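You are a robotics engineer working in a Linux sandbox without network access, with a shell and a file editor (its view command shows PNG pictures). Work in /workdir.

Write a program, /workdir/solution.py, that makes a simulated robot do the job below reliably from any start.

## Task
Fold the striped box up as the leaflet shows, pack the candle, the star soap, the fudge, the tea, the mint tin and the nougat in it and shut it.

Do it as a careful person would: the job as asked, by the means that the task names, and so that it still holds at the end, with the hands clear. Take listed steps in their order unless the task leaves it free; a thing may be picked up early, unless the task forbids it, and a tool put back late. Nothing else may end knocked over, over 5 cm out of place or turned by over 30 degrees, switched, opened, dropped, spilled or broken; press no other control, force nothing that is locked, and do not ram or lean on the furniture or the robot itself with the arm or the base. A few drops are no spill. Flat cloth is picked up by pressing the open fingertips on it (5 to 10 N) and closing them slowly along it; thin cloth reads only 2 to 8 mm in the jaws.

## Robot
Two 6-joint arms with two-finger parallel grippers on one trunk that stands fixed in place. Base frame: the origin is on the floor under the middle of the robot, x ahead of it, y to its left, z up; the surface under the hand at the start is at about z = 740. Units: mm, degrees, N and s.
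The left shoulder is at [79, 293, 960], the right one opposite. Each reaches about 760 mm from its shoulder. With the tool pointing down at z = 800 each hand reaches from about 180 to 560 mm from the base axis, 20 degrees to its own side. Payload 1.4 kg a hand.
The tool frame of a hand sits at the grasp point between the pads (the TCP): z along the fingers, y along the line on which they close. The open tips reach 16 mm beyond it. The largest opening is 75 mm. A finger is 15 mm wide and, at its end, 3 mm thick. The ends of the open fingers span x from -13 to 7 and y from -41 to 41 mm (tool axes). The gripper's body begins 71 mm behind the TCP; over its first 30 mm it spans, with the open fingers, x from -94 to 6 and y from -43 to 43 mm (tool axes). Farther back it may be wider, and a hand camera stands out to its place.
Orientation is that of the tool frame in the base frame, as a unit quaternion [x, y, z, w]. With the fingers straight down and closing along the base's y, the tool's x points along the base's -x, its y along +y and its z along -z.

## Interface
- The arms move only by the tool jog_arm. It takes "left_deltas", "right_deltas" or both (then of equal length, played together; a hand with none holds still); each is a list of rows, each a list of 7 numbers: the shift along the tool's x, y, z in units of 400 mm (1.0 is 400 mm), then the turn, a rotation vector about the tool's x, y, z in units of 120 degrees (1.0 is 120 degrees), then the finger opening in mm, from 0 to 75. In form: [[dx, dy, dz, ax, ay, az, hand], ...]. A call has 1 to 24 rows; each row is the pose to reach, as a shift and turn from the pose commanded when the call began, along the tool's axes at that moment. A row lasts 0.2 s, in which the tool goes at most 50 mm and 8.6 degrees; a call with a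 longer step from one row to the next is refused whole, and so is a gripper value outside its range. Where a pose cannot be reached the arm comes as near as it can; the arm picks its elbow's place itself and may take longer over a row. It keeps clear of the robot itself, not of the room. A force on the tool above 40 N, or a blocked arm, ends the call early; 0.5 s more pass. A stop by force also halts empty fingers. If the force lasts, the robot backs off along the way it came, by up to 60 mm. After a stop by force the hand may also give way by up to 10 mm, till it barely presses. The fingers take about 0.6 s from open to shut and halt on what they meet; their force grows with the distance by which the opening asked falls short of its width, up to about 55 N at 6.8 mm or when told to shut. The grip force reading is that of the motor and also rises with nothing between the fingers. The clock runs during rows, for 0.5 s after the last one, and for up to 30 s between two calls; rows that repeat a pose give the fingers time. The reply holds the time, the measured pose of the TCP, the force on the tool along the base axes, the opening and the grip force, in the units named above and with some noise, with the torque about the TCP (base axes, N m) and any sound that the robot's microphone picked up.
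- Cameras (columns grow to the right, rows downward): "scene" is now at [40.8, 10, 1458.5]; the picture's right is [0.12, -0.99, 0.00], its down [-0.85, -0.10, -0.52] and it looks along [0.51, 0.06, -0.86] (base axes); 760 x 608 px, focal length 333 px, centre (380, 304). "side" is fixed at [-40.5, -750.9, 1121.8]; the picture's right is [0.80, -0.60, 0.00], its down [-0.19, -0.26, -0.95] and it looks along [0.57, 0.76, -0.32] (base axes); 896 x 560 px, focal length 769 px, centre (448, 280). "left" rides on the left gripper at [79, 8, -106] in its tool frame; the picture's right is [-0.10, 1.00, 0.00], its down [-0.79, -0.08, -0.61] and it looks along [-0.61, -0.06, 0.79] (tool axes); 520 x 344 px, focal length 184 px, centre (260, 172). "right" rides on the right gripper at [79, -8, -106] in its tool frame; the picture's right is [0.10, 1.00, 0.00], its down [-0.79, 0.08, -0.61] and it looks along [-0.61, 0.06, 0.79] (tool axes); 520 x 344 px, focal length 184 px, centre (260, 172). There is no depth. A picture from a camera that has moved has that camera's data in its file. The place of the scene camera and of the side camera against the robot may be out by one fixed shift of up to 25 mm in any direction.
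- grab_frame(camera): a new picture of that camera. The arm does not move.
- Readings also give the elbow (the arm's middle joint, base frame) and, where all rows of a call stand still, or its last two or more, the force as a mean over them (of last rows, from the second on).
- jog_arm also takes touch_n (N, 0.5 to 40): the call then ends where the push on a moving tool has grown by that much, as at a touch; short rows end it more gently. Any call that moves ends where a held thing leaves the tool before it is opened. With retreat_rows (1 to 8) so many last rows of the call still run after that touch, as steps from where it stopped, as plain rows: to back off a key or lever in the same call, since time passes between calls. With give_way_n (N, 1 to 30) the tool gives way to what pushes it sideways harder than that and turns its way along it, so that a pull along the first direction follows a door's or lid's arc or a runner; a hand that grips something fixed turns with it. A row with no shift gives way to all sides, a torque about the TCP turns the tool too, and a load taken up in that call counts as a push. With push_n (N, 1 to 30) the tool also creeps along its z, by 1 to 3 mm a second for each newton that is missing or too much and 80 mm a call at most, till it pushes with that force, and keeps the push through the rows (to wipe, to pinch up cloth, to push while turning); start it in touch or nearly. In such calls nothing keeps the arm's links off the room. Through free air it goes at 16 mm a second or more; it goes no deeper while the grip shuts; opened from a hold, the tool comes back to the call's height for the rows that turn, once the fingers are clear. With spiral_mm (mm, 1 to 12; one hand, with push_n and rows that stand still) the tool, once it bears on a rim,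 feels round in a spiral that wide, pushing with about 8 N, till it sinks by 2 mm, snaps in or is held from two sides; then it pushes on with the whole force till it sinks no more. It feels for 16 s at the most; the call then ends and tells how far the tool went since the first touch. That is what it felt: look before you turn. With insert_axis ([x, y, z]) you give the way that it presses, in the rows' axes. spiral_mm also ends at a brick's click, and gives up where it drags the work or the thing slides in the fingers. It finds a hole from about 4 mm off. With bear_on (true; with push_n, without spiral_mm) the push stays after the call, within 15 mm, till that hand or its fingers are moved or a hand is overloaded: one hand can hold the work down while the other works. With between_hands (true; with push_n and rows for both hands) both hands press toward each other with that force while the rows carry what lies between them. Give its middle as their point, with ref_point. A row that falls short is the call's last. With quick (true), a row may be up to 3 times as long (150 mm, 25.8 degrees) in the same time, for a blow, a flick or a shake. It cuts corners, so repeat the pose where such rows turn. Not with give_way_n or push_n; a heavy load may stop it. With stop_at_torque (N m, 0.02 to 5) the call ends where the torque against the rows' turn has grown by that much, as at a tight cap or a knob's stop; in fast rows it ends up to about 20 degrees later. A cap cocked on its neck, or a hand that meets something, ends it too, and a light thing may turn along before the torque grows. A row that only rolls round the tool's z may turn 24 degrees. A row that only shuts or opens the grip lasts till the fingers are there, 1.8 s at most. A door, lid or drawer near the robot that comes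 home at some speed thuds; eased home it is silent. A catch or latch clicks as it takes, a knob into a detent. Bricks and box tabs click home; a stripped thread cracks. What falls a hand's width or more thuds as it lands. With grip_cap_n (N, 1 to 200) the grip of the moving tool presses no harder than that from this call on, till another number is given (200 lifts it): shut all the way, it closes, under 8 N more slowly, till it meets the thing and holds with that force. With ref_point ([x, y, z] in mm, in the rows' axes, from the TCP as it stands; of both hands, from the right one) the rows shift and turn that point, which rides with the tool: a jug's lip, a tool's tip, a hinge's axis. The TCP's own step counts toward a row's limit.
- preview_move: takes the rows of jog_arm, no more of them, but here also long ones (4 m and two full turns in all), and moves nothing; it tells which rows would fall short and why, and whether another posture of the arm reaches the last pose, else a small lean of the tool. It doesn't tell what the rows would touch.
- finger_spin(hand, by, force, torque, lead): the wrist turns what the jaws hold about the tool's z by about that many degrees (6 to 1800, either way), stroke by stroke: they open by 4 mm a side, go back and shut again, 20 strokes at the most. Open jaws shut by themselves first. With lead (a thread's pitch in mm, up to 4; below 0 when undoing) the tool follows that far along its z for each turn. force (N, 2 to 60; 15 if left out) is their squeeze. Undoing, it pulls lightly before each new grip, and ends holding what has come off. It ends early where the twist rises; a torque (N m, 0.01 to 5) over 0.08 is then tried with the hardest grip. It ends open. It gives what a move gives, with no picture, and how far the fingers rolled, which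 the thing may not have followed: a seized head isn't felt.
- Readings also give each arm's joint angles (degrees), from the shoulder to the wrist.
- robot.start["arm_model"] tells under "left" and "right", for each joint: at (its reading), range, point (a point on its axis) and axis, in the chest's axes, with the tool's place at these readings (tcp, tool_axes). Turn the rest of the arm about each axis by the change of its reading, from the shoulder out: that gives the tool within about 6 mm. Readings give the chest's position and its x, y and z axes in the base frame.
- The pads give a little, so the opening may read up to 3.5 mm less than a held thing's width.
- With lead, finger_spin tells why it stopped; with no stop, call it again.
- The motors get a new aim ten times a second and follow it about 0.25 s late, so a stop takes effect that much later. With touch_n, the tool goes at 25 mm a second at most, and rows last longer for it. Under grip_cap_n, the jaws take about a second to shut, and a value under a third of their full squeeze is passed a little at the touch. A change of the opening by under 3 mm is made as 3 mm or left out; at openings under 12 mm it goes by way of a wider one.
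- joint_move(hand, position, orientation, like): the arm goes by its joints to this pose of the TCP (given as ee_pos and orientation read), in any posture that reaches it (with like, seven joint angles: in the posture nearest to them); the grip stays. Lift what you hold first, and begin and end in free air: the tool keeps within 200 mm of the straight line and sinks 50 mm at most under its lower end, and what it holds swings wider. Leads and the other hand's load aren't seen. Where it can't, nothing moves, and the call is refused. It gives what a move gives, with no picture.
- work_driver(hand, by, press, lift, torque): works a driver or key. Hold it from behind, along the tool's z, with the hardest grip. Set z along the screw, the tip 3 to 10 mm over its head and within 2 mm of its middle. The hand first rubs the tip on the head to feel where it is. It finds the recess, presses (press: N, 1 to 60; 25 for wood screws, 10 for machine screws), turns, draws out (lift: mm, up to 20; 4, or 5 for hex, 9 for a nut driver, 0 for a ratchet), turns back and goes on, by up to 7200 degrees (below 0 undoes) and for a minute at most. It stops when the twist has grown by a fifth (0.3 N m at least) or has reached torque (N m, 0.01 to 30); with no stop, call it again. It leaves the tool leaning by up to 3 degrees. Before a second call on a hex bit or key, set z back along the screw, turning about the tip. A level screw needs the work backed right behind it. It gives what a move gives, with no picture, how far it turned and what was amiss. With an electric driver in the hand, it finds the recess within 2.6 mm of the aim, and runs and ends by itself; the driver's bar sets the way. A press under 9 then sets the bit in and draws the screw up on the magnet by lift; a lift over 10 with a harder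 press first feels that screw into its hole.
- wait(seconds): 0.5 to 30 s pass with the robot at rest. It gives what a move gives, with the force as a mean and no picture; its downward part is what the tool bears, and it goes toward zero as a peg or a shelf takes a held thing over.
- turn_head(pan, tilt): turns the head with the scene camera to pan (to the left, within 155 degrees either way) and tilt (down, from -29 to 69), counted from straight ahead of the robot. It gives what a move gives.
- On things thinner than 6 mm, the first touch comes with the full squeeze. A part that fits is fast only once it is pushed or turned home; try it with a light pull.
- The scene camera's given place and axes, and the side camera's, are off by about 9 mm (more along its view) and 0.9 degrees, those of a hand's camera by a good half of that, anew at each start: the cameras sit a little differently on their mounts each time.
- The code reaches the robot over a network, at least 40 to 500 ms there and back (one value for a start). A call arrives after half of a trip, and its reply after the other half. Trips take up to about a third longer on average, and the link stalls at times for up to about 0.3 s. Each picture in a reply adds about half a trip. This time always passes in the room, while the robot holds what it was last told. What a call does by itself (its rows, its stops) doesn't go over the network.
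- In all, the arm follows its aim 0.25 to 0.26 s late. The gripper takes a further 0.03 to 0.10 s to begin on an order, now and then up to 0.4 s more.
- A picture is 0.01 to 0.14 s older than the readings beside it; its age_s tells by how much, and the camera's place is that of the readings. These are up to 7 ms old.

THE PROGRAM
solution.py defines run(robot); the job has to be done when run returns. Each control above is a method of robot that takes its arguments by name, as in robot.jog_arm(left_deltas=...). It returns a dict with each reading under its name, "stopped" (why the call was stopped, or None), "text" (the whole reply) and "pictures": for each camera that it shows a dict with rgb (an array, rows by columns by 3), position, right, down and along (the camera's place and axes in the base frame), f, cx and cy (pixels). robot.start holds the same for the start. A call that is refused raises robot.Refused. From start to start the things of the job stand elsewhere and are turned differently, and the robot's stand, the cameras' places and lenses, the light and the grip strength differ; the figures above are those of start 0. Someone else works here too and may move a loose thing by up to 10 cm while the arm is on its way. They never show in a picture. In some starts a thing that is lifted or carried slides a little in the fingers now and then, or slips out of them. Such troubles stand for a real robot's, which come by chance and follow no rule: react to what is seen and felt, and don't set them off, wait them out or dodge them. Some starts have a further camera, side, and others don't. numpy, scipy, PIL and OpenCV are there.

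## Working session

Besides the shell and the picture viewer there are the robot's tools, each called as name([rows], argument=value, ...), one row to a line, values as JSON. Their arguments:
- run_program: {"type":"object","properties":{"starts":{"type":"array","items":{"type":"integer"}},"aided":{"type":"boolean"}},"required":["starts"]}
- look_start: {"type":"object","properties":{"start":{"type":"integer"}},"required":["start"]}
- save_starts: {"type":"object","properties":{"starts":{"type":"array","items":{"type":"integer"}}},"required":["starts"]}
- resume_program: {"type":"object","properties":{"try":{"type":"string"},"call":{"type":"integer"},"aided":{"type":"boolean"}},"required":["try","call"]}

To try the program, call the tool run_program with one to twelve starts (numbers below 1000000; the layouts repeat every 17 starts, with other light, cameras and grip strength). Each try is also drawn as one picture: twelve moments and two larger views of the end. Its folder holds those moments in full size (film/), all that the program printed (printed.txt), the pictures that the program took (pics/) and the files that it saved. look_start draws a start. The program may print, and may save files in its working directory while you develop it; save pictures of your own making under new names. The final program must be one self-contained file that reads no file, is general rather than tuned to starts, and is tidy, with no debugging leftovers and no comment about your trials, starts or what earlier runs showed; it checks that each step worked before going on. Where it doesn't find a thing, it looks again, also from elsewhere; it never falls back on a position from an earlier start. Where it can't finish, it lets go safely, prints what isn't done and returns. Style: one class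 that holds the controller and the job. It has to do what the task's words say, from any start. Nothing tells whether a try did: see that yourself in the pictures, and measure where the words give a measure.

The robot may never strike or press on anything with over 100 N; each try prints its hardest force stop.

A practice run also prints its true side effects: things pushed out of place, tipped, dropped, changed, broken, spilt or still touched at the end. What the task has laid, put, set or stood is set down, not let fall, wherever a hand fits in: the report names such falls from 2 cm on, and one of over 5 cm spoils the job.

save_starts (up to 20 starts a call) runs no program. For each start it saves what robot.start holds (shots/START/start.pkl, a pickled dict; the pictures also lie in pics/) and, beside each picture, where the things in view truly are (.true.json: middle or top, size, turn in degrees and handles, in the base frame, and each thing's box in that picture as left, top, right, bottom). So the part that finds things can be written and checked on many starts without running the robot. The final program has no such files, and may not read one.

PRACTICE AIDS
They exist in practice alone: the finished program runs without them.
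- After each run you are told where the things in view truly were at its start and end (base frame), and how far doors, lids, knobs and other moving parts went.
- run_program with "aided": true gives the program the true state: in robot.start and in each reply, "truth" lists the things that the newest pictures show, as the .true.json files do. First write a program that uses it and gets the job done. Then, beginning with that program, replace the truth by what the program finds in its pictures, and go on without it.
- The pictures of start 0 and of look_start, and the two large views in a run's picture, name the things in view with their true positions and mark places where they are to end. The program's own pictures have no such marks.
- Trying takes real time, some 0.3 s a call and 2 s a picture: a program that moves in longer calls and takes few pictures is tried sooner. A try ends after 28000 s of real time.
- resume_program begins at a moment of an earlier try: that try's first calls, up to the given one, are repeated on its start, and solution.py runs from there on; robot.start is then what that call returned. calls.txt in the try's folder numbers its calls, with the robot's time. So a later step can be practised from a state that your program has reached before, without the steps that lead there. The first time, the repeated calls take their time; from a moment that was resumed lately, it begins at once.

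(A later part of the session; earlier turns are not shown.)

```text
truly, at the end (base frame, mm): striped box middle [410.0, -54.0, 741.0], turned -180.0 degrees; candle middle [455.0, -79.0, 752.0], turned 73.0 degrees; striped box inside top [410.0, -55.0, 742.0], turned -180.0 degrees; star soap middle [365.0, -85.0, 751.0], turned 36.0 degrees; fudge middle [410.0, -83.0, 751.0], turned 91.0 degrees; tea middle [452.0, -30.0, 752.0], turned 90.0 degrees; mint tin middle [367.0, -29.0, 751.0], turned 43.0 degrees; nougat middle [409.0, -26.0, 751.0], turned 91.0 degrees; treats board middle [411.0, 142.0, 744.0], turned 97.0 degrees; striped box right front ear middle [348.0, 13.0, 767.0], turned to 89.6 degrees (shut 90.0, open 0.0); striped box wall top middle [410.0, 13.0, 793.0], turned to 85.3 degrees (shut 90.0, open 0.0); striped box front wall middle [410.0, 16.0, 767.0], turned to 89.5 degrees (shut 90.0, open 0.0); striped box inner wall middle [410.0, 11.0, 768.0], turned to 93.9 degrees (shut 90.0, open 0.0); striped box lid flap middle [410.0, 7.0, 772.0], turned to 87.9 degrees (shut 90.0, open 0.0); striped box left front ear middle [472.0, 13.0, 767.0], turned to 89.6 degrees (shut 90.0, open 0.0); striped box right lid wing middle [322.0, -56.0, 773.0], turned to 88.0 degrees (shut 90.0, open 0.0)
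truly, parts that move: striped box right front ear turns from 90 (shut) to 0 (open) degrees: -0 at the start, -12.2 to 152.8 on the way, 89.6 at the end; striped box right side turns from 90 (shut) to 0 (open) degrees: -0 at the start, -0 to 146.6 on the way, 89.4 at the end; striped box front wall turns from 90 (shut) to 0 (open) degrees: -0 at the start, -0.2 to 90.5 on the way, 89.5 at the end; striped box wall top turns from 90 (shut) to 0 (open) degrees: -0 at the start, -1.3 to 90.5 on the way, 85.3 at the end; striped box inner wall turns from 90 (shut) to 0 (open) degrees: 0 at the start, -0.1 to 128.6 on the way, 93.9 at the end; striped box right back ear turns from 90 (shut) to 0 (open) degrees: 0 at the start, -12.5 to 152.7 on the way, 89.5 at the end; striped box back wall turns from 90 (shut) to 0 (open) degrees: -0 at the start, -1.4 to 90.5 on the way, 87.7 at the end; striped box lid flap turns from 90 (shut) to 0 (open) degrees: 0 at the start, -9.8 to 136.1 on the way, 87.9 at the end
Next: prepare the work
Next: raise the sides
Next: set the sides upright
Next: bend the inner wall
Next: fold the near front ear
Next: fold the far front ear
Next: raise the front wall
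Next: roll and lock the inner wall
Next: fold the far back ear
Next: fold the near back ear
Next: raise the back wall
Next: crease the near wing
Next: crease the far wing
Next: crease the flap
Next: set the box down
Next: pack the candle
Next: pack the star soap
Next: pack the fudge
Next: pack the tea
Next: pack the mint tin
Next: pack the nougat
Trouble: the nougat isn't between the fingers
Next: check that all is packed
Next: shut the lid
Next: take the hands away
The box is folded, packed and shut.

start 95: the program ran to its end; ended at 1452 s after 705 calls; force stops 1, the hardest at 40 N; side effects: mint tin was let fall 4 cm into its place; picture: runs/082_start95/film.png
truly, at the start (base frame, mm): striped box middle [390.0, -81.0, 741.0], turned -157.0 degrees; candle middle [294.0, 249.0, 760.0], turned 37.0 degrees; striped box inside top [391.0, -82.0, 742.0], turned -157.0 degrees; star soap middle [352.0, 289.0, 758.0], turned 24.0 degrees; fudge middle [338.0, 182.0, 760.0], turned 120.0 degrees; tea middle [396.0, 220.0, 760.0], turned 39.0 degrees; mint tin middle [381.0, 115.0, 760.0], turned 21.0 degrees; nougat middle [440.0, 153.0, 760.0], turned 127.0 degrees; striped box right front ear middle [245.0, -38.0, 741.0], turned to -0.0 degrees (shut 90.0, open 0.0); treats board middle [367.0, 201.0, 746.0], turned 33.0 degrees; striped box right side middle [283.0, -127.0, 741.0], turned to -0.0 degrees (shut 90.0, open 0.0); striped box front wall middle [352.0, 7.0, 741.0], turned to -0.1 degrees (shut 90.0, open 0.0); striped box wall top middle [341.0, 33.0, 741.0], turned to 0.0 degrees (shut 90.0, open 0.0); striped box inner wall middle [330.0, 59.0, 741.0], turned to 0.0 degrees (shut 90.0, open 0.0); striped box right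 back ear middle [321.0, -214.0, 741.0], turned to -0.0 degrees (shut 90.0, open 0.0); striped box back wall middle [428.0, -169.0, 741.0], turned to 0.0 degrees (shut 90.0, open 0.0)
truly, at the end (base frame, mm): striped box middle [388.0, -75.0, 741.0], turned 176.0 degrees; candle middle [425.0, -103.0, 752.0], turned 12.0 degrees; striped box inside top [388.0, -76.0, 742.0], turned 176.0 degrees; star soap middle [340.0, -100.0, 751.0], turned -40.0 degrees; fudge middle [382.0, -104.0, 751.0], turned 86.0 degrees; tea middle [431.0, -52.0, 752.0], turned -3.0 degrees; mint tin middle [286.0, 97.0, 749.0], turned 141.0 degrees; nougat middle [439.0, 153.0, 758.0], turned 127.0 degrees; treats board middle [367.0, 201.0, 744.0], turned 33.0 degrees; striped box lid flap middle [372.0, -318.0, 819.0], turned to 75.5 degrees (shut 90.0, open 0.0); striped box right lid wing middle [288.0, -248.0, 796.0], turned to 86.1 degrees (shut 90.0, open 0.0); striped box lid middle [376.0, -257.0, 776.0], turned to 3.0 degrees (shut 90.0, open 0.0); striped box wall top middle [392.0, -8.0, 793.0], turned to 86.6 degrees (shut 90.0, open 0.0); striped box right front ear middle [330.0, -4.0, 767.0], turned to 89.6 degrees (shut 90.0, open 0.0); striped box left lid wing middle [465.0, -260.0, 796.0], turned to 85.3 degrees (shut 90.0, open 0.0); striped box front wall middle [393.0, -6.0, 767.0], turned to 89.5 degrees (shut 90.0, open 0.0)
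truly, parts that move: striped box right front ear turns from 90 (shut) to 0 (open) degrees: -0 at the start, -15.1 to 152.9 on the way, 89.6 at the end; striped box right side turns from 90 (shut) to 0 (open) degrees: -0 at the start, -0 to 148 on the way, 89.2 at the end; striped box front wall turns from 90 (shut) to 0 (open) degrees: -0.1 at the start, -1.4 to 90.5 on the way, 89.5 at the end; striped box wall top turns from 90 (shut) to 0 (open) degrees: 0 at the start, -0.9 to 90.7 on the way, 86.6 at the end; striped box inner wall turns from 90 (shut) to 0 (open) degrees: 0 at the start, -0.1 to 127.6 on the way, 92.5 at the end; striped box right back ear turns from 90 (shut) to 0 (open) degrees: -0 at the start, -15.5 to 150.8 on the way, 83.7 at the end; striped box back wall turns from 90 (shut) to 0 (open) degrees: 0 at the start, -0.7 to 15.6 on the way, 15.6 at the end; striped box left front ear turns from 90 (shut) to 0 (open) degrees: -0 at the start, -7 to 152.9 on the way, 89.6 at the end
Next: prepare the work
Next: raise the sides
Next: set the sides upright
Next: bend the inner wall
Next: fold the near front ear
Next: fold the far front ear
Next: raise the front wall
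Next: roll and lock the inner wall
Next: fold the far back ear
Next: fold the near back ear
Next: raise the back wall
Next: crease the near wing
Next: crease the far wing
Next: crease the flap
Next: set the box down
Next: pack the candle
Trouble: the candle isn't between the fingers
Next: pack the star soap
Next: pack the fudge
Next: pack the tea
Trouble: stopped in row 5 (left hand): the held thing left the tool; the commanded pose is now the measured one
Next: pack the mint tin
Trouble: stopped in row 5 (left hand): the held thing left the tool; the commanded pose is now the measured one
Trouble: the mint tin wasn't found
Trouble: the mint tin wasn't found
Trouble: the mint tin wasn't found
Trouble: the mint tin wasn't found
Not done: pack the mint tin, pack the nougat, check that all is packed, shut the lid, take the hands away
```

```bash
cd /workdir; ls runs/082_start91 runs/082_start91/pics; cat runs/082_start91/printed.txt; cat runs/082_start91/calls.txt; ls runs/082_start95/pics | tail -40; cat runs/082_start95/printed.txt; wc -l dev/*.py
```

```text
runs/082_start91:
calls.txt
film
film.png
pics
printed.txt
solution.py

runs/082_start91/pics:
000_left.json
000_left.png
000_right.json
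000_right.png
000_scene.json
000_scene.png
000_side.json
000_side.png
007_scene.json
007_scene.png
009_scene.json
009_scene.png
011_scene.json
011_scene.png
021_scene.json
021_scene.png
023_scene.json
023_scene.png
025_scene.json
025_scene.png
036_scene.json
036_scene.png
038_scene.json
038_scene.png
040_scene.json
040_scene.png
050_scene.json
050_scene.png
052_scene.json
052_scene.png
054_scene.json
054_scene.png
064_scene.json
064_scene.png
066_scene.json
066_scene.png
068_scene.json
068_scene.png
Next: prepare the work
Trouble: the flat box wasn't found
Trouble: the flat box wasn't found
Trouble: the flat box wasn't found
Trouble: the flat box wasn't found
Trouble: the flat box wasn't found
Not done: prepare the work, raise the sides, set the sides upright, bend the inner wall, fold the near front ear, fold the far front ear, raise the front wall, roll and lock the inner wall, fold the far back ear, fold the near back ear, raise the back wall, crease the near wing, crease the far wing, crease the flap, set the box down, pack the candle, pack the star soap, pack the fudge, pack the tea, pack the mint tin, pack the nougat, check that all is packed, shut the lid, take the hands away
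1 0.9 s joint_move
2 1.8 s joint_move
3 3.2 s jog_arm
4 6.3 s jog_arm
5 7.4 s turn_head
6 7.5 s grab_frame
7 10.9 s turn_head
8 11.0 s grab_frame
9 14.3 s turn_head
10 14.5 s grab_frame
11 17.4 s jog_arm
12 18.4 s jog_arm
13 19.5 s jog_arm
14 20.5 s jog_arm
15 21.9 s jog_arm
16 26.9 s jog_arm
17 28.2 s turn_head
18 28.3 s grab_frame
19 31.1 s turn_head
20 31.2 s grab_frame
21 34.5 s turn_head
22 34.7 s grab_frame
23 37.3 s jog_arm
24 38.4 s jog_arm
25 39.5 s jog_arm
26 40.6 s jog_arm
27 46.1 s jog_arm
28 50.6 s jog_arm
29 52.0 s turn_head
30 52.1 s grab_frame
31 55.2 s turn_head
32 55.3 s grab_frame
33 59.0 s turn_head
34 59.1 s grab_frame
35 62.0 s jog_arm
36 63.0 s jog_arm
37 64.1 s jog_arm
38 65.2 s jog_arm
39 66.7 s jog_arm
40 72.0 s jog_arm
41 73.4 s turn_head
42 73.5 s grab_frame
43 76.7 s turn_head
44 76.8 s grab_frame
45 80.3 s turn_head
46 80.4 s grab_frame
47 83.3 s jog_arm
48 84.4 s jog_arm
49 85.4 s jog_arm
50 86.5 s jog_arm
51 90.0 s jog_arm
52 95.0 s jog_arm
53 96.4 s turn_head
54 96.5 s grab_frame
55 99.5 s turn_head
56 99.6 s grab_frame
57 103.4 s turn_head
58 103.5 s grab_frame
59 106.9 s jog_arm
60 108.0 s jog_arm
61 109.0 s jog_arm
62 110.2 s jog_arm
63 115.4 s jog_arm
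64 120.2 s jog_arm
697_left.json
697_left.png
699_left.json
699_left.png
701_left.json
701_left.png
704_left.json
704_left.png
712_scene.json
712_scene.png
713_scene.json
713_scene.png
715_left.json
715_left.png
717_left.json
717_left.png
720_left.json
720_left.png
722_left.json
722_left.png
724_left.json
724_left.png
727_left.json
727_left.png
735_scene.json
735_scene.png
736_scene.json
736_scene.png
738_left.json
738_left.png
740_left.json
740_left.png
743_left.json
743_left.png
745_left.json
745_left.png
747_left.json
747_left.png
750_left.json
750_left.png
Next: prepare the work
Next: raise the sides
Next: set the sides upright
Next: bend the inner wall
Next: fold the near front ear
Next: fold the far front ear
Next: raise the front wall
Next: roll and lock the inner wall
Next: fold the far back ear
Next: fold the near back ear
Next: raise the back wall
Next: crease the near wing
Next: crease the far wing
Next: crease the flap
Next: set the box down
Next: pack the candle
Trouble: the candle isn't between the fingers
Next: pack the star soap
Next: pack the fudge
Next: pack the tea
Trouble: stopped in row 5 (left hand): the held thing left the tool; the commanded pose is now the measured one
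Next: pack the mint tin
Trouble: stopped in row 5 (left hand): the held thing left the tool; the commanded pose is now the measured one
Trouble: the mint tin wasn't found
Trouble: the mint tin wasn't found
Trouble: the mint tin wasn't found
Trouble: the mint tin wasn't found
Not done: pack the mint tin, pack the nougat, check that all is packed, shut the lid, take the hands away
    87 dev/build.py
    26 dev/cal0.py
    27 dev/cal1.py
    31 dev/cal2.py
    57 dev/cal3.py
    61 dev/cal4.py
   298 dev/core.py
    67 dev/dev2.py
    58 dev/dry.py
    46 dev/dv.py
     8 dev/ed.py
    16 dev/ev.py
    24 dev/evfit.py
    26 dev/evs.py
    41 dev/exp.py
   316 dev/fold.py
    16 dev/lg.py
   110 dev/lib.py
   171 dev/lid.py
    24 dev/lint.py
    84 dev/model.py
    18 dev/mont.py
    23 dev/off.py
    20 dev/ov.py
   225 dev/pack.py
    23 dev/replay.py
   530 dev/setup.py
   343 dev/sight.py
    28 dev/st.py
    11 dev/tr.py
    22 dev/treats.py
  2837 total
```

```bash
cd /workdir/dev; cat core.py
```

```text
import re
from contextlib import suppress

import cv2
import numpy as np
from scipy.spatial.transform import Rotation

HANDS = ("left", "right")
U, V, UP = np.eye(3)
TIP = np.array([0.0, 0.0, 16.0])
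DOWN = np.diag([-1.0, 1.0, -1.0])
# The joints that move; how stiff each is (N m a radian), and how far it sags unread (degrees for each N m).
JOINTS = [0, 1, 3, 4, 5, 6]
STIFFNESS = np.array([220.0, 350.0, 190.0, 22.0, 14.0, 11.0])
SAG = np.array([0.0, 0.08, 0.03, 0.55, 0.9, 0.0])
# Balls (x, y, z, radius) that outline an arm, in the frames of the hand, each finger, the wrist and the forearm.
FLANK = [(-11, 37, -79, 8), (-48, 39, -85, 4), (-87, 41, -75, 6), (89, 17, -127, 3)]
SPINE = [(-101, 0, -85, 6), (98, 0, -120, 7), (70, 0, -125, 6), (29, 0, -122, 6), (-46, 0, -147, 28)]
FINGER = [(4, 3, 15, 3), (0, 13, -11, 5), (2, 25, -55, 5), (-46, 24, -33, 4), (-91, 21, -55, 7)]
HULL = [[(x, side * y, z, r) for x, y, z, r in FLANK for side in (1, -1)] + SPINE,
        FINGER, [(x, -y, z, r) for x, y, z, r in FINGER],
        [(4, 0, -3, 29), (-73, 0, 7, 31), (-30, 0, -9, 30), (-73, 0, -22, 29), (-2, 0, -71, 48)],
        [(21, 5, 17, 27), (-13, -8, 19, 32), (0, 5, -33, 40), (0, 13, -79, 31), (0, 18, -143, 34), (0, 6, -200, 35),
         (0, 0, -252, 50)]]
HULL_RADII = np.concatenate(HULL)[:, 3]


def pose(p=(0, 0, 0), R=np.eye(3)):
    T = np.zeros(np.broadcast_shapes(np.shape(p)[:-1], R.shape[:-2]) + (4, 4))
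    T[..., :3, :3], T[..., :3, 3], T[..., 3, 3] = R, p, 1
    return T


def dot(a, b):
    return (a * b).sum(-1, keepdims=True)


def cross(a, b):
    return a[..., [1, 2, 0]] * b[..., [2, 0, 1]] - a[..., [2, 0, 1]] * b[..., [1, 2, 0]]


def unit(v):
    v = np.asarray(v, float)
    return v / np.linalg.norm(v, axis=-1, keepdims=True)


def rot(axis, degrees):
    axis = np.eye(3)["xyz".index(axis)] if isinstance(axis, str) else unit(axis)
    return cv2.Rodrigues(axis * np.radians(degrees))[0]


def rotvec(R):
    return np.degrees(Rotation.from_matrix(R).as_rotvec())


def inv(T):
    return pose(-T[:3, :3].T @ T[:3, 3], T[:3, :3].T)


def apply(T, points):
    shift = T[..., None, :3, 3] if np.ndim(points) > 1 else T[..., :3, 3]
    return np.asarray(points, float) @ np.swapaxes(T[..., :3, :3], -1, -2) + shift


def about(point, axis, degrees):
    """A turn round an axis through a point."""
    R = rot(axis, degrees)
    return pose(np.asarray(point, float) - R @ point, R)


def twist(x):
    return pose(x[:3], cv2.Rodrigues(np.radians(np.asarray(x[3:6], float)))[0])


def blend(A, B, share):
    turn = Rotation.from_matrix(A[:3, :3].T @ B[:3, :3]).as_rotvec() * share
    return pose(A[:3, 3] + share * (B[:3, 3] - A[:3, 3]), A[:3, :3] @ cv2.Rodrigues(turn)[0])


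def steps(A, B, shift, turn):
    """How many steps of at most this shift and turn lead from one pose to another."""
    D = inv(A) @ B
    return int(np.ceil(max(np.linalg.norm(D[:3, 3]) / shift, np.linalg.norm(rotvec(D[:3, :3])) / turn, 0.01)))


def aim(fingers, camera):
    """A hand's orientation, from where its fingers point and on which side its camera is."""
    z = unit(fingers)
    x = unit(np.asarray(camera, float) - z * (z @ camera))
    return np.c_[x, np.cross(z, x), z]


def place(point, R, tip=TIP):
    """The pose that puts a spot on the hand at a point."""
    return pose(np.asarray(point, float) - R @ np.asarray(tip, float), R)


def sin(degrees):
    return np.sin(np.radians(degrees))


def cos(degrees):
    return np.cos(np.radians(degrees))


def atan(y, x):
    return np.degrees(np.arctan2(y, x))


def acos(x):
    return np.degrees(np.arccos(np.clip(x, -1, 1)))


class Trouble(Exception):
    """A step didn't work."""


class Cramped(Trouble):
    """There is no place on the table for a step."""


class Core:
    def __init__(self, robot):
        self.robot = robot
        self.state = robot.start
        self.clicks = 0
        self.carrying = False
        self.caution = {"body": 0, "other arm": 0}
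        self.arm = {h: self.read_arm(robot.start["arm_model"][h], robot.start["chest position"]) for h in HANDS}
        self.offset = {h: np.zeros(6) for h in HANDS}
        self.sent = {h: self.reading(h) for h in HANDS}
        self.grip = {h: 75.0 for h in HANDS}
        self.load = {h: np.zeros(3) for h in HANDS}
        self.goal = {h: self.hand(h) for h in HANDS}

    # The arms

    @staticmethod
    def read_arm(model, chest):
        at = np.array(model["at"])[JOINTS]
        p = np.array(model["point"])[JOINTS] + [0, 0, round(chest[2], -1)]
        axes = unit(np.array(model["axis"])[JOINTS])
        wrist = p[5] + axes[5] * ((p[4] - p[5]) @ axes[5])
        out = unit(np.r_[p[3, :2] - p[0, :2], 0])
        fore = p[3] - p[2]
        tcp = np.array(model["tcp"]) + [0, 0, round(chest[2], -1)]
        return dict(base=np.r_[p[0, :2], p[1, 2]], shoulder=(p[1] - p[0]) @ out,
                    upper=np.linalg.norm(p[2] - p[1]), fore=np.linalg.norm(fore),
                    kink=atan(fore @ out, fore[2]) - at[1] - at[2],
                    neck=np.linalg.norm(wrist - p[3]), wrist=np.array(model["tool_axes"]) @ (wrist - tcp),
                    range=np.array(model["range"])[JOINTS])

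    def chain(self, h, q):
        """The hand's pose, and a point and an axis for each joint, at these joint angles."""
        a, (turn, lift, bend, bow, swing, roll) = self.arm[h], np.moveaxis(q, -1, 0)[..., None]
        out, left = cos(turn) * U + sin(turn) * V, cos(turn) * V - sin(turn) * U
        lean = lambda angle: sin(angle) * out + cos(angle) * UP
        pitch = lift + bend + bow
        shoulder = a["base"] + a["shoulder"] * out
        elbow = shoulder + a["upper"] * lean(lift)
        knuckle = elbow + a["fore"] * lean(lift + bend + a["kink"])
        wrist = knuckle + a["neck"] * lean(pitch)
        z, pivot = lean(pitch) * sin(swing) + left * cos(swing), lean(pitch + 90)
        x = pivot * cos(roll) + cross(z, pivot) * sin(roll)
        R = np.stack([x, cross(z, x), z], -1)
        points = np.stack([a["base"] + 0 * z, shoulder, elbow, knuckle, wrist, wrist], -2)
        return pose(wrist - R @ a["wrist"], R), points, np.stack([UP + 0 * z, left, left, left, pivot, z], -2)

    def solve(self, h, T):
        """The joint angles for a pose; one that is too far away gets an elbow beyond its range."""
        a, x, z = self.arm[h], T[..., :3, 0], T[..., :3, 2]
        w = apply(T, a["wrist"]) - a["base"]
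        turn = atan(dot(w, V), dot(w, U))
        out, left = cos(turn) * U + sin(turn) * V, cos(turn) * V - sin(turn) * U
        pitch = atan(dot(z, out), dot(z, UP)) % 360
        r, s = dot(w, out) - a["shoulder"] - a["neck"] * sin(pitch), dot(w, UP) - a["neck"] * cos(pitch)
        c = (r * r + s * s - a["upper"] ** 2 - a["fore"] ** 2) / (2 * a["upper"] * a["fore"])
        bend = acos(c) - 1000 * np.maximum(c - 0.94, 0)
        lift = atan(r, s) - atan(a["fore"] * sin(bend), a["upper"] + a["fore"] * cos(bend))
        pivot = cos(pitch) * out - sin(pitch) * UP
        roll = atan(dot(x, cross(z, pivot)), dot(x, pivot))
        bow, swing = pitch - lift - bend + a["kink"], acos(dot(z, left))
        return np.concatenate([turn, lift, bend - a["kink"], bow, swing, roll], -1)

    def margin(self, h, q):
        """How many degrees the tightest joint has to spare."""
        low, high = self.arm[h]["range"].T
        return np.minimum(np.minimum(q - low, high - q).min(-1), q[..., 2] + self.arm[h]["kink"] - 20)

    def torques(self, h, q, force):
        """What the arm's weight, and a force at the fingertips, put on each joint (N m)."""
        T, points, axes = self.chain(h, q)
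        torque = lambda point, push: dot(cross(point[..., None, :] - points, push[..., None, :]), axes)[..., 0] / 1000
        masses = [(1, points[..., 1:3, :].mean(-2), 1.3), (2, points[..., 2:4, :].mean(-2), 1.0),
                  (4, points[..., 4, :], 0.85), (5, apply(T, [-40, 0, -90]), 0.65)]
        weight = sum((np.arange(6) <= j) * torque(middle, -9.8 * mass * UP) for j, middle, mass in masses)
        return weight, torque(apply(T, TIP), force)

    def true_pose(self, h, read):
        """Where a hand really is when its pose reads like this."""
        q = self.solve(h, read)
        return self.chain(h, q + self.offset[h] + SAG * self.torques(h, q, 0 * UP)[0])[0]

    def command(self, h, T, force=0 * UP):
        """The pose and joint angles to ask for, so that the soft arm takes a true pose and pushes with a force."""
        q = self.solve(h, T)
        weight, push = self.torques(h, q, force)
        q = q - self.offset[h] - SAG * weight + np.degrees(push / STIFFNESS)
        return self.chain(h, q)[0], q

    def within_reach(self, h, T, force, width):
        """The command for a true pose; where that can't be had, turned about the fingertips as little as need be."""
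        for turns, room in ([0], 3), (range(2, 13, 2), 3), (range(0, 31, 2), -np.inf):
            turned = [about(apply(T, TIP), axis, turn) @ T for turn in turns for axis in (U, V, UP, -U, -V, -UP)]
            C, q = self.command(h, np.array(turned), force)
            gap = self.body_gap(self.hull(h, q, width), HULL_RADII)
            good = (self.margin(h, q) > 0.5) & (gap > room + self.caution["body"])
            if good.any():
                return C[good.argmax()]
        raise Trouble(f"the {h} hand can't reach {T[:3, 3].round()}")

    def reading(self, h):
        return pose(self.state[h + "_ee_pos"], Rotation.from_quat(self.state[h + "_orientation"]).as_matrix())

    def hand(self, h):
        return self.true_pose(h, self.reading(h))

    def force(self, h):
        return np.array(self.state.get(h + "_mean force", self.state[h + "_wrist_force"]))

    def call(self, name, **args):
        reply = getattr(self.robot, name)(**args)
        if "t" in reply:
            self.state = reply
            self.clicks += sum(line.count("click") for line in reply["text"].splitlines() if line.startswith("heard"))
        return reply

    def play(self, rows, grips=None, **options):
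        """Runs lists of commanded poses, one list a hand. Raises where they are cut short."""
        count = max(map(len, rows.values()))
        fill = lambda items: list(items) + list(items[-1:]) * (count - len(items))
        todo = {h: list(zip(fill(poses), fill((grips or {}).get(h) or [self.grip[h]]))) for h, poses in rows.items()}
        while any(todo.values()):
            gap, args = max(steps(self.sent[h], todo[h][0][0], 49, 8.5) for h in rows), {}
            for h in rows:
                T, width = todo[h][0]
                todo[h] = [(blend(self.sent[h], T, k / gap), width) for k in range(1, gap)] + todo[h]
                deltas = [(inv(self.sent[h]) @ T, width) for T, width in todo[h][:24]]
                args[h + "_deltas"] = [[*map(float, D[:3, 3] / 400), *map(float, rotvec(D[:3, :3]) / 120), float(np.clip(w, 0, 75))] for D, w in deltas]
            reply = self.call("jog_arm", **args, **options)
            short = [line for line in reply["text"].splitlines() if "out of reach" in line or "blocked" in line]
            why = reply["stopped"] or next(iter(short), None)
            for h in rows:
                T, self.grip[h] = todo[h][:24][-1]
                self.sent[h] = self.reading(h) if why else T
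            for h in HANDS if why else ():
                self.sync(h)
            done = 24
            if why and "held thing left" in why and not self.carrying:
                done = min(int(re.search(r"row (\d+)", reply["text"]).group(1)), *map(len, todo.values())) - 1
            elif why:
                self.caution = {part: extra + 3 * (part in why) for part, extra in self.caution.items()}
                for h in rows:
                    self.goal[h], self.load[h] = self.true_pose(h, self.sent[h]), np.zeros(3)
                    self.grip[h] = self.state[h + "_width"]
                raise Trouble(why)
            todo = {h: left[done:] for h, left in todo.items()}
        return reply

    def plan(self, h, path, grip=None, force=None, step=40, turn=7.5):
        """Rows straight through true poses; grip and force (the push, base axes) hold for the end or for each pose."""
        path = [path] if isinstance(path, np.ndarray) and path.ndim == 2 else list(path)
        force = np.zeros(3) if force is None else np.asarray(force, float)
        forces = force if force.ndim == 2 else np.linspace(self.load[h], force, len(path) + 1)[1:]
        gradual = np.ndim(grip) > 0
        grips = grip if gradual else [self.grip[h] if grip is None else grip] * len(path)
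        rows, widths = [self.sent[h]], []
        last, push, width = self.goal[h], self.load[h], self.grip[h]
        for T, next_push, next_width in zip(path, forces, grips):
            count = steps(last, T, step, turn)
            for share in np.arange(1, count + 1) / count:
                C = self.within_reach(h, blend(last, T, share), push + share * (next_push - push), max(width, next_width))
                parts = steps(rows[-1], C, 48, 8.4)
                rows += [blend(rows[-1], C, k / parts) for k in range(1, parts + 1)]
                widths += [width + share * (next_width - width) if gradual else next_width] * parts
            last, push, width = T, next_push, next_width
        self.goal[h], self.load[h] = last, push
        return rows[1:], widths

    def move(self, h, path, grip=None, force=None, step=40, turn=7.5, rest=0, **options):
        rows, widths = self.plan(h, path, grip, force, step, turn)
        return self.play({h: rows + rows[-1:] * rest}, {h: widths}, **options)

    def sync(self, h):
        """Makes the robot's commanded pose the one that the program keeps."""
        T = self.sent[h]
        with suppress(self.robot.Refused):
            self.call("joint_move", hand=h, position=T[:3, 3].tolist(), orientation=Rotation.from_matrix(T[:3, :3]).as_quat().tolist())
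```

```bash
cd /workdir/dev; cat sight.py
```

```text
from core import *
from scipy.optimize import least_squares

# The height of the table, and the thickness of the card and of the board.
TABLE, CARD, BOARD = 740.0, 1.5, 9.0


def mirrored(points):
    return [(-u, v) for u, v in points[::-1]]


def symmetric(points):
    return points + mirrored(points)


def cut_blank():
    """The panels of the blank as name: (parent, point on the crease, fold axis, outline)."""
    panels = {"base": (None, (0, 0), (1, 0), symmetric([(91, -69.5), (91, 69.5)])),
              "front": ("base", (0, -69.5), (-1, 0), symmetric([(91, -121.5), (91, -69.5)])),
              "top": ("front", (0, -121.5), (-1, 0), symmetric([(88.5, -126.4), (88.5, -121.5)])),
              "inner": ("top", (0, -126.4), (-1, 0), symmetric([(85.3, -176.8), (88.5, -126.4)])),
              "back": ("base", (0, 69.5), (1, 0), symmetric([(91, 69.5), (91, 122.5)])),
              "lid": ("back", (0, 122.5), (1, 0), symmetric([(87.7, 122.5), (87.7, 254)])),
              "flap": ("lid", (0, 254), (1, 0), symmetric([(82, 254), (72, 299.3)]))}
    side = [(91, -67.2), (143, -67.2), (143, 67.2), (91, 67.2)]
    front_ear = [(92.3, -127.3), (130.5, -127.3), (141.2, -108), (141.2, -67.2), (92.3, -67.2)]
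    back_ear = [(92.3, 67.2), (141.2, 67.2), (141.2, 103), (130.5, 124), (92.3, 124)]
    wing = [(87.7, 124.5), (103.9, 130.5), (118.4, 146), (132.5, 174.5), (132.5, 232.4), (87.7, 250)]
    for s, end, way in ((1, "near", list), (-1, "far", mirrored)):
        panels[end + " side"] = ("base", (91 * s, 0), (0, -s), way(side))
        panels[end + " front ear"] = (end + " side", (0, -67.2), (-1, 0), way(front_ear))
        panels[end + " back ear"] = (end + " side", (0, 67.2), (1, 0), way(back_ear))
        panels[end + " wing"] = ("lid", (87.7 * s, 0), (0, -s), way(wing))
    return panels


PANELS = cut_blank()


def frames(angles):
    """Where each panel lies in the frame of the box."""
    found = {"base": pose(UP * CARD / 2)}
    for name, (parent, point, axis, _) in list(PANELS.items())[1:]:
        found[name] = found[parent] @ about([*point, 0], [*axis, 0], angles.get(name, 0))
    return found


def carried(name, by):
    """Whether a panel moves when another one is folded."""
    return name is not None and (name == by or carried(PANELS[name][0], by))


def rim(step):
    """Points along all panel edges: panel, place and outward normal, in the flat blank."""
    names, points, normals = [], [], []
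    for name, (_, _, _, outline) in PANELS.items():
        for a, b in zip(np.array(outline, float), np.roll(outline, -1, 0)):
            count = int(np.linalg.norm(b - a) / step)
            for i in range(count):
                names.append(name)
                points.append([*(a + (b - a) * (i + 0.5) / count), 0])
                normals.append(unit([b[1] - a[1], a[0] - b[0], 0]))
    return np.array(names), np.array(points), np.array(normals)


RIM = rim(5)


def covered(eye, points, placed):
    """Which lines of sight, from the eye through the points, meet a panel."""
    met = np.zeros(len(points), bool)
    for name, T in placed.items():
        start, way = apply(inv(T), eye), (points - eye) @ T[:3, :3]
        far = -start[2] / np.where(abs(way[:, 2]) < 1e-9, 1e-9, way[:, 2])
        spot = start[:2] + far[:, None] * way[:, :2]
        outline = np.array(PANELS[name][3], float)
        edge, reach = np.roll(outline, -1, 0) - outline, spot[:, None] - outline
        inward = edge[:, 0] * reach[..., 1] - edge[:, 1] * reach[..., 0]
        met |= (far > 0) & (inward > -0.5 * np.linalg.norm(edge, axis=1)).all(1)
    return met


def project(view, C, points):
    local = (np.asarray(points, float) - C[:3, 3]) @ C[:3, :3]
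    return local[..., :2] / np.maximum(local[..., 2:], 1) * view["f"] + view["centre"]


def rays(view, C, pixels):
    flat = (np.asarray(pixels, float) - view["centre"]) / view["f"]
    return np.concatenate([flat, np.ones_like(flat[..., :1])], -1) @ C[:3, :3].T


def sample(image, pixels):
    return cv2.remap(image, np.clip(pixels, -9, 9999).astype(np.float32), None, cv2.INTER_LINEAR)


def blur(image, sigma):
    return cv2.GaussianBlur(image, (0, 0), sigma)


def disc(radius):
    return cv2.getStructuringElement(cv2.MORPH_ELLIPSE, (2 * radius + 1,) * 2)


def opened(mask, radius):
    return cv2.morphologyEx(mask.astype(np.uint8), cv2.MORPH_OPEN, disc(radius))


def closed(mask, radius):
    return cv2.morphologyEx(mask.astype(np.uint8), cv2.MORPH_CLOSE, disc(radius))


def outlines(mask):
    return cv2.findContours(mask, cv2.RETR_EXTERNAL, cv2.CHAIN_APPROX_NONE)[0]


def level(T):
    """A pose laid flat on the table."""
    return pose([*T[:2, 3], TABLE], rot("z", heading(T[:3, 0])))


def heading(v):
    return atan(v[1], v[0])


def nudge(x, pivot):
    return pose(pivot) @ twist(x) @ pose(-np.asarray(pivot, float))


def nominal_mount(h):
    """Where a hand's camera is said to sit in the tool frame."""
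    s = 1 if h == "left" else -1
    u, _, v = np.linalg.svd([[-0.097 * s, -0.787, -0.609], [0.995, -0.077 * s, -0.06 * s], [0, -0.612, 0.791]])
    return pose([79.5, 7.77 * s, -106.3], u @ v)


class Sight(Core):
    def __init__(self, robot):
        super().__init__(robot)
        self.mount = {h: nominal_mount(h) for h in HANDS}
        self.head = np.eye(4)
        self.tint, self.optics = {}, {}
        self.box = None
        self.angles = dict.fromkeys(list(PANELS)[1:], 0.0)
        self.sightings, self.tips, self.stands = [], [], []
        self.errors = np.zeros(30)

    # Pictures

    def look(self, camera):
        return self.prepare(camera, self.call("grab_frame", camera=camera)["pictures"][camera])

    def prepare(self, camera, picture):
        """Adds to a picture its colours relative to the table's, which the camera's cast doesn't change."""
        rgb = np.asarray(picture["rgb"], np.float32) + 1
        chroma = lambda image: np.log(image[..., ::2] / image[..., 1:2])
        soft, fine = chroma(blur(rgb, 2.0)), chroma(blur(rgb, 0.8))
        light = blur(rgb.mean(2), 1.5)
        if camera not in self.tint:
            green = -soft.sum(2)
            pale = (light > 80) & (soft[..., 0] < -0.02) & (soft[..., 1] < -0.01) & (green < 0.4)
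            top = pale & (green > np.percentile(green[pale], 50))
            self.tint[camera] = np.median(soft[top], 0), np.median(light[top])
        tint, bright = self.tint[camera]
        soft, fine = soft - tint, fine - tint
        lit = cv2.erode((light > 0.35 * bright).astype(np.float32), np.ones((3, 3)))
        card = np.clip((soft[..., 1] - 0.45 * abs(soft[..., 0] - 0.02) - 0.035) / 0.02, -1, 1) * lit
        given = pose(picture["position"], np.c_[picture["right"], picture["down"], picture["along"]])
        self.optics[camera] = dict(camera=camera, f=picture["f"], centre=np.array([picture["cx"], picture["cy"]]) - 0.5)
        return dict(self.optics[camera], given=given, joints={h: self.solve(h, self.reading(h)) for h in HANDS},
                    rgb=rgb, chroma=soft, lit=lit, card=card, paler=np.clip(fine[..., 1] + 0.5 * fine[..., 0], -0.05, 0.18))

    def camera(self, view):
        """The true pose of the camera that took a picture."""
        h = view["camera"]
        if h not in HANDS:
            return view["given"] @ self.head
        return self.true_pose(h, view["given"] @ inv(nominal_mount(h))) @ self.mount[h]

    def silhouette(self, view, C, angles):
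        """The rim points that a camera sees against the background, with their pixels and outward directions.

        Walls that are seen at a glance are left out: they take on the table's colour."""
        placed = frames(angles)
        names, flat, normals = RIM
        T = np.array([placed[name] for name in names])
        points = np.einsum("nij,nj->ni", T[:, :3, :3], flat) + T[:, :3, 3]
        out, face = np.einsum("nij,nj->ni", T[:, :3, :3], normals), T[:, :3, 2]
        pixels = project(view, C, points)
        along = project(view, C, points + np.cross(face, out)) - pixels
        across = unit(np.c_[along[:, 1], -along[:, 0]] + 1e-9)
        across *= np.sign(((project(view, C, points + out) - pixels) * across).sum(1))[:, None]
        outer_face = np.sign(((project(view, C, points + face) - pixels) * across).sum(1))[:, None]
        points = points + face * CARD / 2 * outer_face
        keep = ((points - C[:3, 3]) @ C[:3, 2] > 30) & (abs(pixels - view["centre"]) < view["centre"] + 40).all(1)
        for gap in (2, 6):
            keep &= ~covered(C[:3, 3], C[:3, 3] + rays(view, C, pixels + gap * across), placed)
        inside = C[:3, 3] + rays(view, C, pixels - 2 * across)
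        facing = lambda name, T: T[:3, 2] @ unit(C[:3, 3] - apply(T, [*np.mean(PANELS[name][3], 0), 0]))
        low, high = (-0.35, 0.15) if view["camera"] in HANDS else (-0.6, 0)
        dim = {name: T for name, T in placed.items() if abs(T[2, 2]) < 0.5 and low < facing(name, T) < high}
        keep &= covered(C[:3, 3], inside, placed) & ~covered(C[:3, 3], inside, dim) & ~np.isin(names, list(dim))
        return names[keep], points[keep], project(view, C, points[keep]), across[keep], placed

    @staticmethod
    def edges(view, pixels, across, reach):
        """How far from each pixel, along its direction, the card ends; and where that could be seen at all."""
        spots = pixels[:, None] + across[:, None] * np.arange(-reach - 3, reach + 4)[:, None]
        step = cv2.filter2D(sample(view["paler"], spots), -1, np.array([[1, 1, 1, 0, -1, -1, -1]]) / 3)[:, 3:-3]
        clear = cv2.erode(sample(view["lit"], spots), np.ones((1, 7)))[:, 3:-3] > 0.99
        step = step * clear
        window = np.hanning(6 * reach + 1)[2 * reach:4 * reach + 1]
        rows, best = np.arange(len(step)), np.clip((step * window).argmax(1), 1, 2 * reach - 1)
        before, peak, after = step[rows, best - 1], step[rows, best], step[rows, best + 1]
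        shift = best - reach + np.clip(0.5 * (before - after) / np.minimum(before - 2 * peak + after, -1e-6), -1, 1)
        green = np.linalg.norm(sample(view["chroma"], spots[:, -2:-1])[:, 0], axis=1) < 0.07
        on_card = sample(view["card"], spots[:, -2:-1])[:, 0] > 0.5
        return shift, peak > 0.045, clear[:, reach] & (green | on_card)

    def fit(self, view, C, angles, spread, free=None, pivot=(0, 0, 0), reaches=(14, 9, 6, 4, 3, 3)):
        """Fits the camera's pose in the box's frame, and the free angles, to the outline of the card."""
        free = free or {}
        x, weight = np.zeros(6 + len(free)), np.diag(1 / np.square([*spread, *free.values()]))
        folded = lambda x: angles | {name: angles[name] + x[6 + i] for i, name in enumerate(free)}
        for reach in reaches:
            seen = nudge(x, pivot) @ C
            names, points, pixels, across, placed = self.silhouette(view, seen, folded(x))
            if len(points) < 10:
                return dict(C=C, angles=angles, guess=angles, share=0, count=0, sigma=dict(free))
            shift, found, open_to_view = self.edges(view, pixels, across, reach)
            local = (points - seen[:3, 3]) @ seen[:3, :3]
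            slope = np.c_[across, -(across * local[:, :2]).sum(1) / local[:, 2]]
            slope = slope * view["f"] / local[:, 2:] @ seen[:3, :3].T
            J = [-slope, -np.radians(np.cross(points - pivot - x[:3], slope))]
            for name in free:
                _, point, axis, _ = PANELS[name]
                sweep = np.cross(placed[name][:3, :3] @ [*axis, 0], points - apply(placed[name], [*point, 0]))
                J.append((np.radians((sweep * slope).sum(1)) * [carried(other, name) for other in names])[:, None])
            J, scale, change = np.hstack(J), max(reach / 4, 0.7), np.zeros_like(x)
            for _ in range(6):
                miss = shift - J @ change
                trust = found / (scale ** 2 + miss ** 2) / 4
                information = J.T @ (J * trust[:, None])
                change = np.linalg.solve(information + weight, J.T @ (trust * shift) - weight @ x)
            x = x + change
        good = found & (abs(miss) < 1.5)
        sigma = np.sqrt(np.diag(np.linalg.inv(information + weight)))
        return dict(C=nudge(x, pivot) @ C, angles=folded(x), guess=angles,
                    share=(good & open_to_view).sum() / max(open_to_view.sum(), 1), count=good.sum(),
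                    sigma=dict(zip(free, sigma[6:])), information=information[:6, :6])

    def search(self, view, C, angles, radius, turn, step=8):
        """Slides and turns the model to where the picture shows card inside its outline and none outside."""
        _, points, pixels, across, _ = self.silhouette(view, C, angles)
        if len(points) < 10:
            return C
        depth = ((points - C[:3, 3]) @ C[:3, 2])[:, None]
        pick = slice(None, None, len(points) // 120 + 1)
        inside, outside = ((C[:3, 3] + rays(view, C, pixels + gap * across * view["f"] / depth) * depth)[pick] for gap in (-step, step))
        line = np.arange(-(radius // step), radius // step + 1) * step
        shifts = np.stack([*np.meshgrid(line, line), np.zeros((len(line),) * 2)], -1).reshape(-1, 1, 3)
        best = -np.inf, C
        for angle in np.arange(-(turn // 3), turn // 3 + 1) * 3:
            R = rot("z", angle)
            score = sum(sign * sample(view["card"], project(view, C, ring @ R.T + shifts)).sum(1) for sign, ring in ((1, inside), (-1, outside)))
            score = score - 0.02 * (np.linalg.norm(shifts[:, 0], axis=1) + abs(angle))
            if score.max() > best[0]:
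                best = score.max(), inv(pose(shifts[score.argmax(), 0], R)) @ C
        return best[1]

    def from_above(self, view, image, corner, size, z=TABLE, scale=2):
        """A map of a level plane: rows along x and columns along y from the corner, so many mm a cell."""
        x, y = np.meshgrid(*(c + scale * np.arange(s // scale) for c, s in zip(corner, size)), indexing="ij")
        return sample(image, project(view, self.camera(view), np.dstack([x, y, np.full(x.shape, z)])))

    def find_card(self, view):
        """The best fit of the box, as it is folded now, anywhere on the table; or None."""
        corner = np.array([80, -700])
        card = self.from_above(view, view["card"], corner, (800, 1100)) > 0
        card = cv2.morphologyEx(card.astype(np.uint8), cv2.MORPH_OPEN, np.ones((7, 7)))
        count, _, stats, middles = cv2.connectedComponentsWithStats(card)
        if count < 2:
            return None
        middle, fits = corner + 2 * middles[1 + stats[1:, 4].argmax()][::-1], []
        for yaw in range(0, 360, 45):
            guess = pose([*middle, TABLE], rot("z", yaw)) @ pose(-self.card_points().mean(0) * V)
            C = self.search(view, inv(guess) @ self.camera(view), self.angles, 64, 24)
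            fits.append(self.fit(view, C, self.angles, (15, 15, 8, 1, 1, 4), reaches=(8, 5, 3, 3)))
        best = max(fits, key=lambda fit: fit["count"])
        return best if best["share"] > 0.7 and best["count"] > 90 else None

    # Calibration

    def note_fingertips(self, view):
        """Keeps where a hand's picture shows its own fingertips, which ties the camera to the hand."""
        h = view["camera"]
        for side in (-1, 1):
            tip = np.array([5.8, side * (self.state[h + "_width"] / 2 + 1.4), 16])
            left, top = (project(view, self.mount[h], tip) - 16).astype(int)
            patch = cv2.resize(view["rgb"][top:top + 46, left:left + 32].mean(2), None, fx=4, fy=4, interpolation=cv2.INTER_CUBIC)
            dark, bright = np.percentile(patch[-24:], 5), np.median(patch[:40])
            labels = cv2.connectedComponents((patch < (dark + bright) / 2).astype(np.uint8))[1]
            if bright - dark > 50 and labels[-1].any():
                rows, columns = np.nonzero(labels == np.bincount(labels[-1])[1:].argmax() + 1)
                if rows.min() > 0:
                    apex = np.array([columns[rows < rows.min() + 4].mean() + 0.5, rows.min()])
                    apex = np.array([left, top]) + apex / 4 - 0.5
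                    self.tips.append((h, tip, (apex - view["centre"]) / view["f"]))

    def note_sighting(self, view, fit):
        loose = np.diag(np.square([0.7, 0.7, 0.5, 0.12, 0.12, 0.15]))
        root = np.linalg.cholesky(np.linalg.inv(np.linalg.inv(fit["information"] + 1e-4 * np.eye(6)) + loose)).T
        self.sightings.append((dict(camera=view["camera"], given=view["given"]), len(self.stands) - 1, fit["C"], root))

    def adopt(self, errors):
        self.errors = errors
        for h, part in zip(HANDS, errors[:24].reshape(2, 12)):
            self.offset[h], self.mount[h] = part[:6], nominal_mount(h) @ twist(part[6:])
        self.head = twist(errors[24:])

    def adjust(self):
        """Finds the joint offsets, the cameras' seats and the blank's stands that agree best with all sightings."""
        usual = np.array([3, 3, 3, 3, 3, 3, 5, 5, 5, 0.6, 0.6, 0.6] * 2 + [12, 12, 12, 0.9, 0.9, 0.9])
        stand = lambda x, i: self.stands[i] @ twist([*x[30 + 3 * i:32 + 3 * i], 0, 0, 0, x[32 + 3 * i]])

        def misses(x):
            self.adopt(x[:30])
            rows = [x[:30] / usual, x[30:] / 200]
            for view, i, C, root in self.sightings:
                D = inv(stand(x, i)) @ self.camera(view) @ inv(C)
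                rows.append(root @ np.r_[D[:3, 3], np.degrees(cv2.Rodrigues(D[:3, :3])[0].ravel())])
            for h, tip, seen in self.tips:
                local = apply(inv(self.mount[h]), tip)
                rows.append((local[:2] / local[2] - seen) * 250)
            return np.concatenate(rows)

        before = {h: self.command(h, self.goal[h])[0] for h in HANDS}
        guess = np.r_[self.errors, np.zeros(3 * len(self.stands))]
        x = least_squares(misses, guess, loss="soft_l1", f_scale=2, max_nfev=12).x
        self.adopt(x[:30])
        self.stands = [stand(x, i) for i in range(len(self.stands))]
        self.box = self.stands[-1]
        self.goal = {h: self.true_pose(h, before[h]) for h in HANDS}
```

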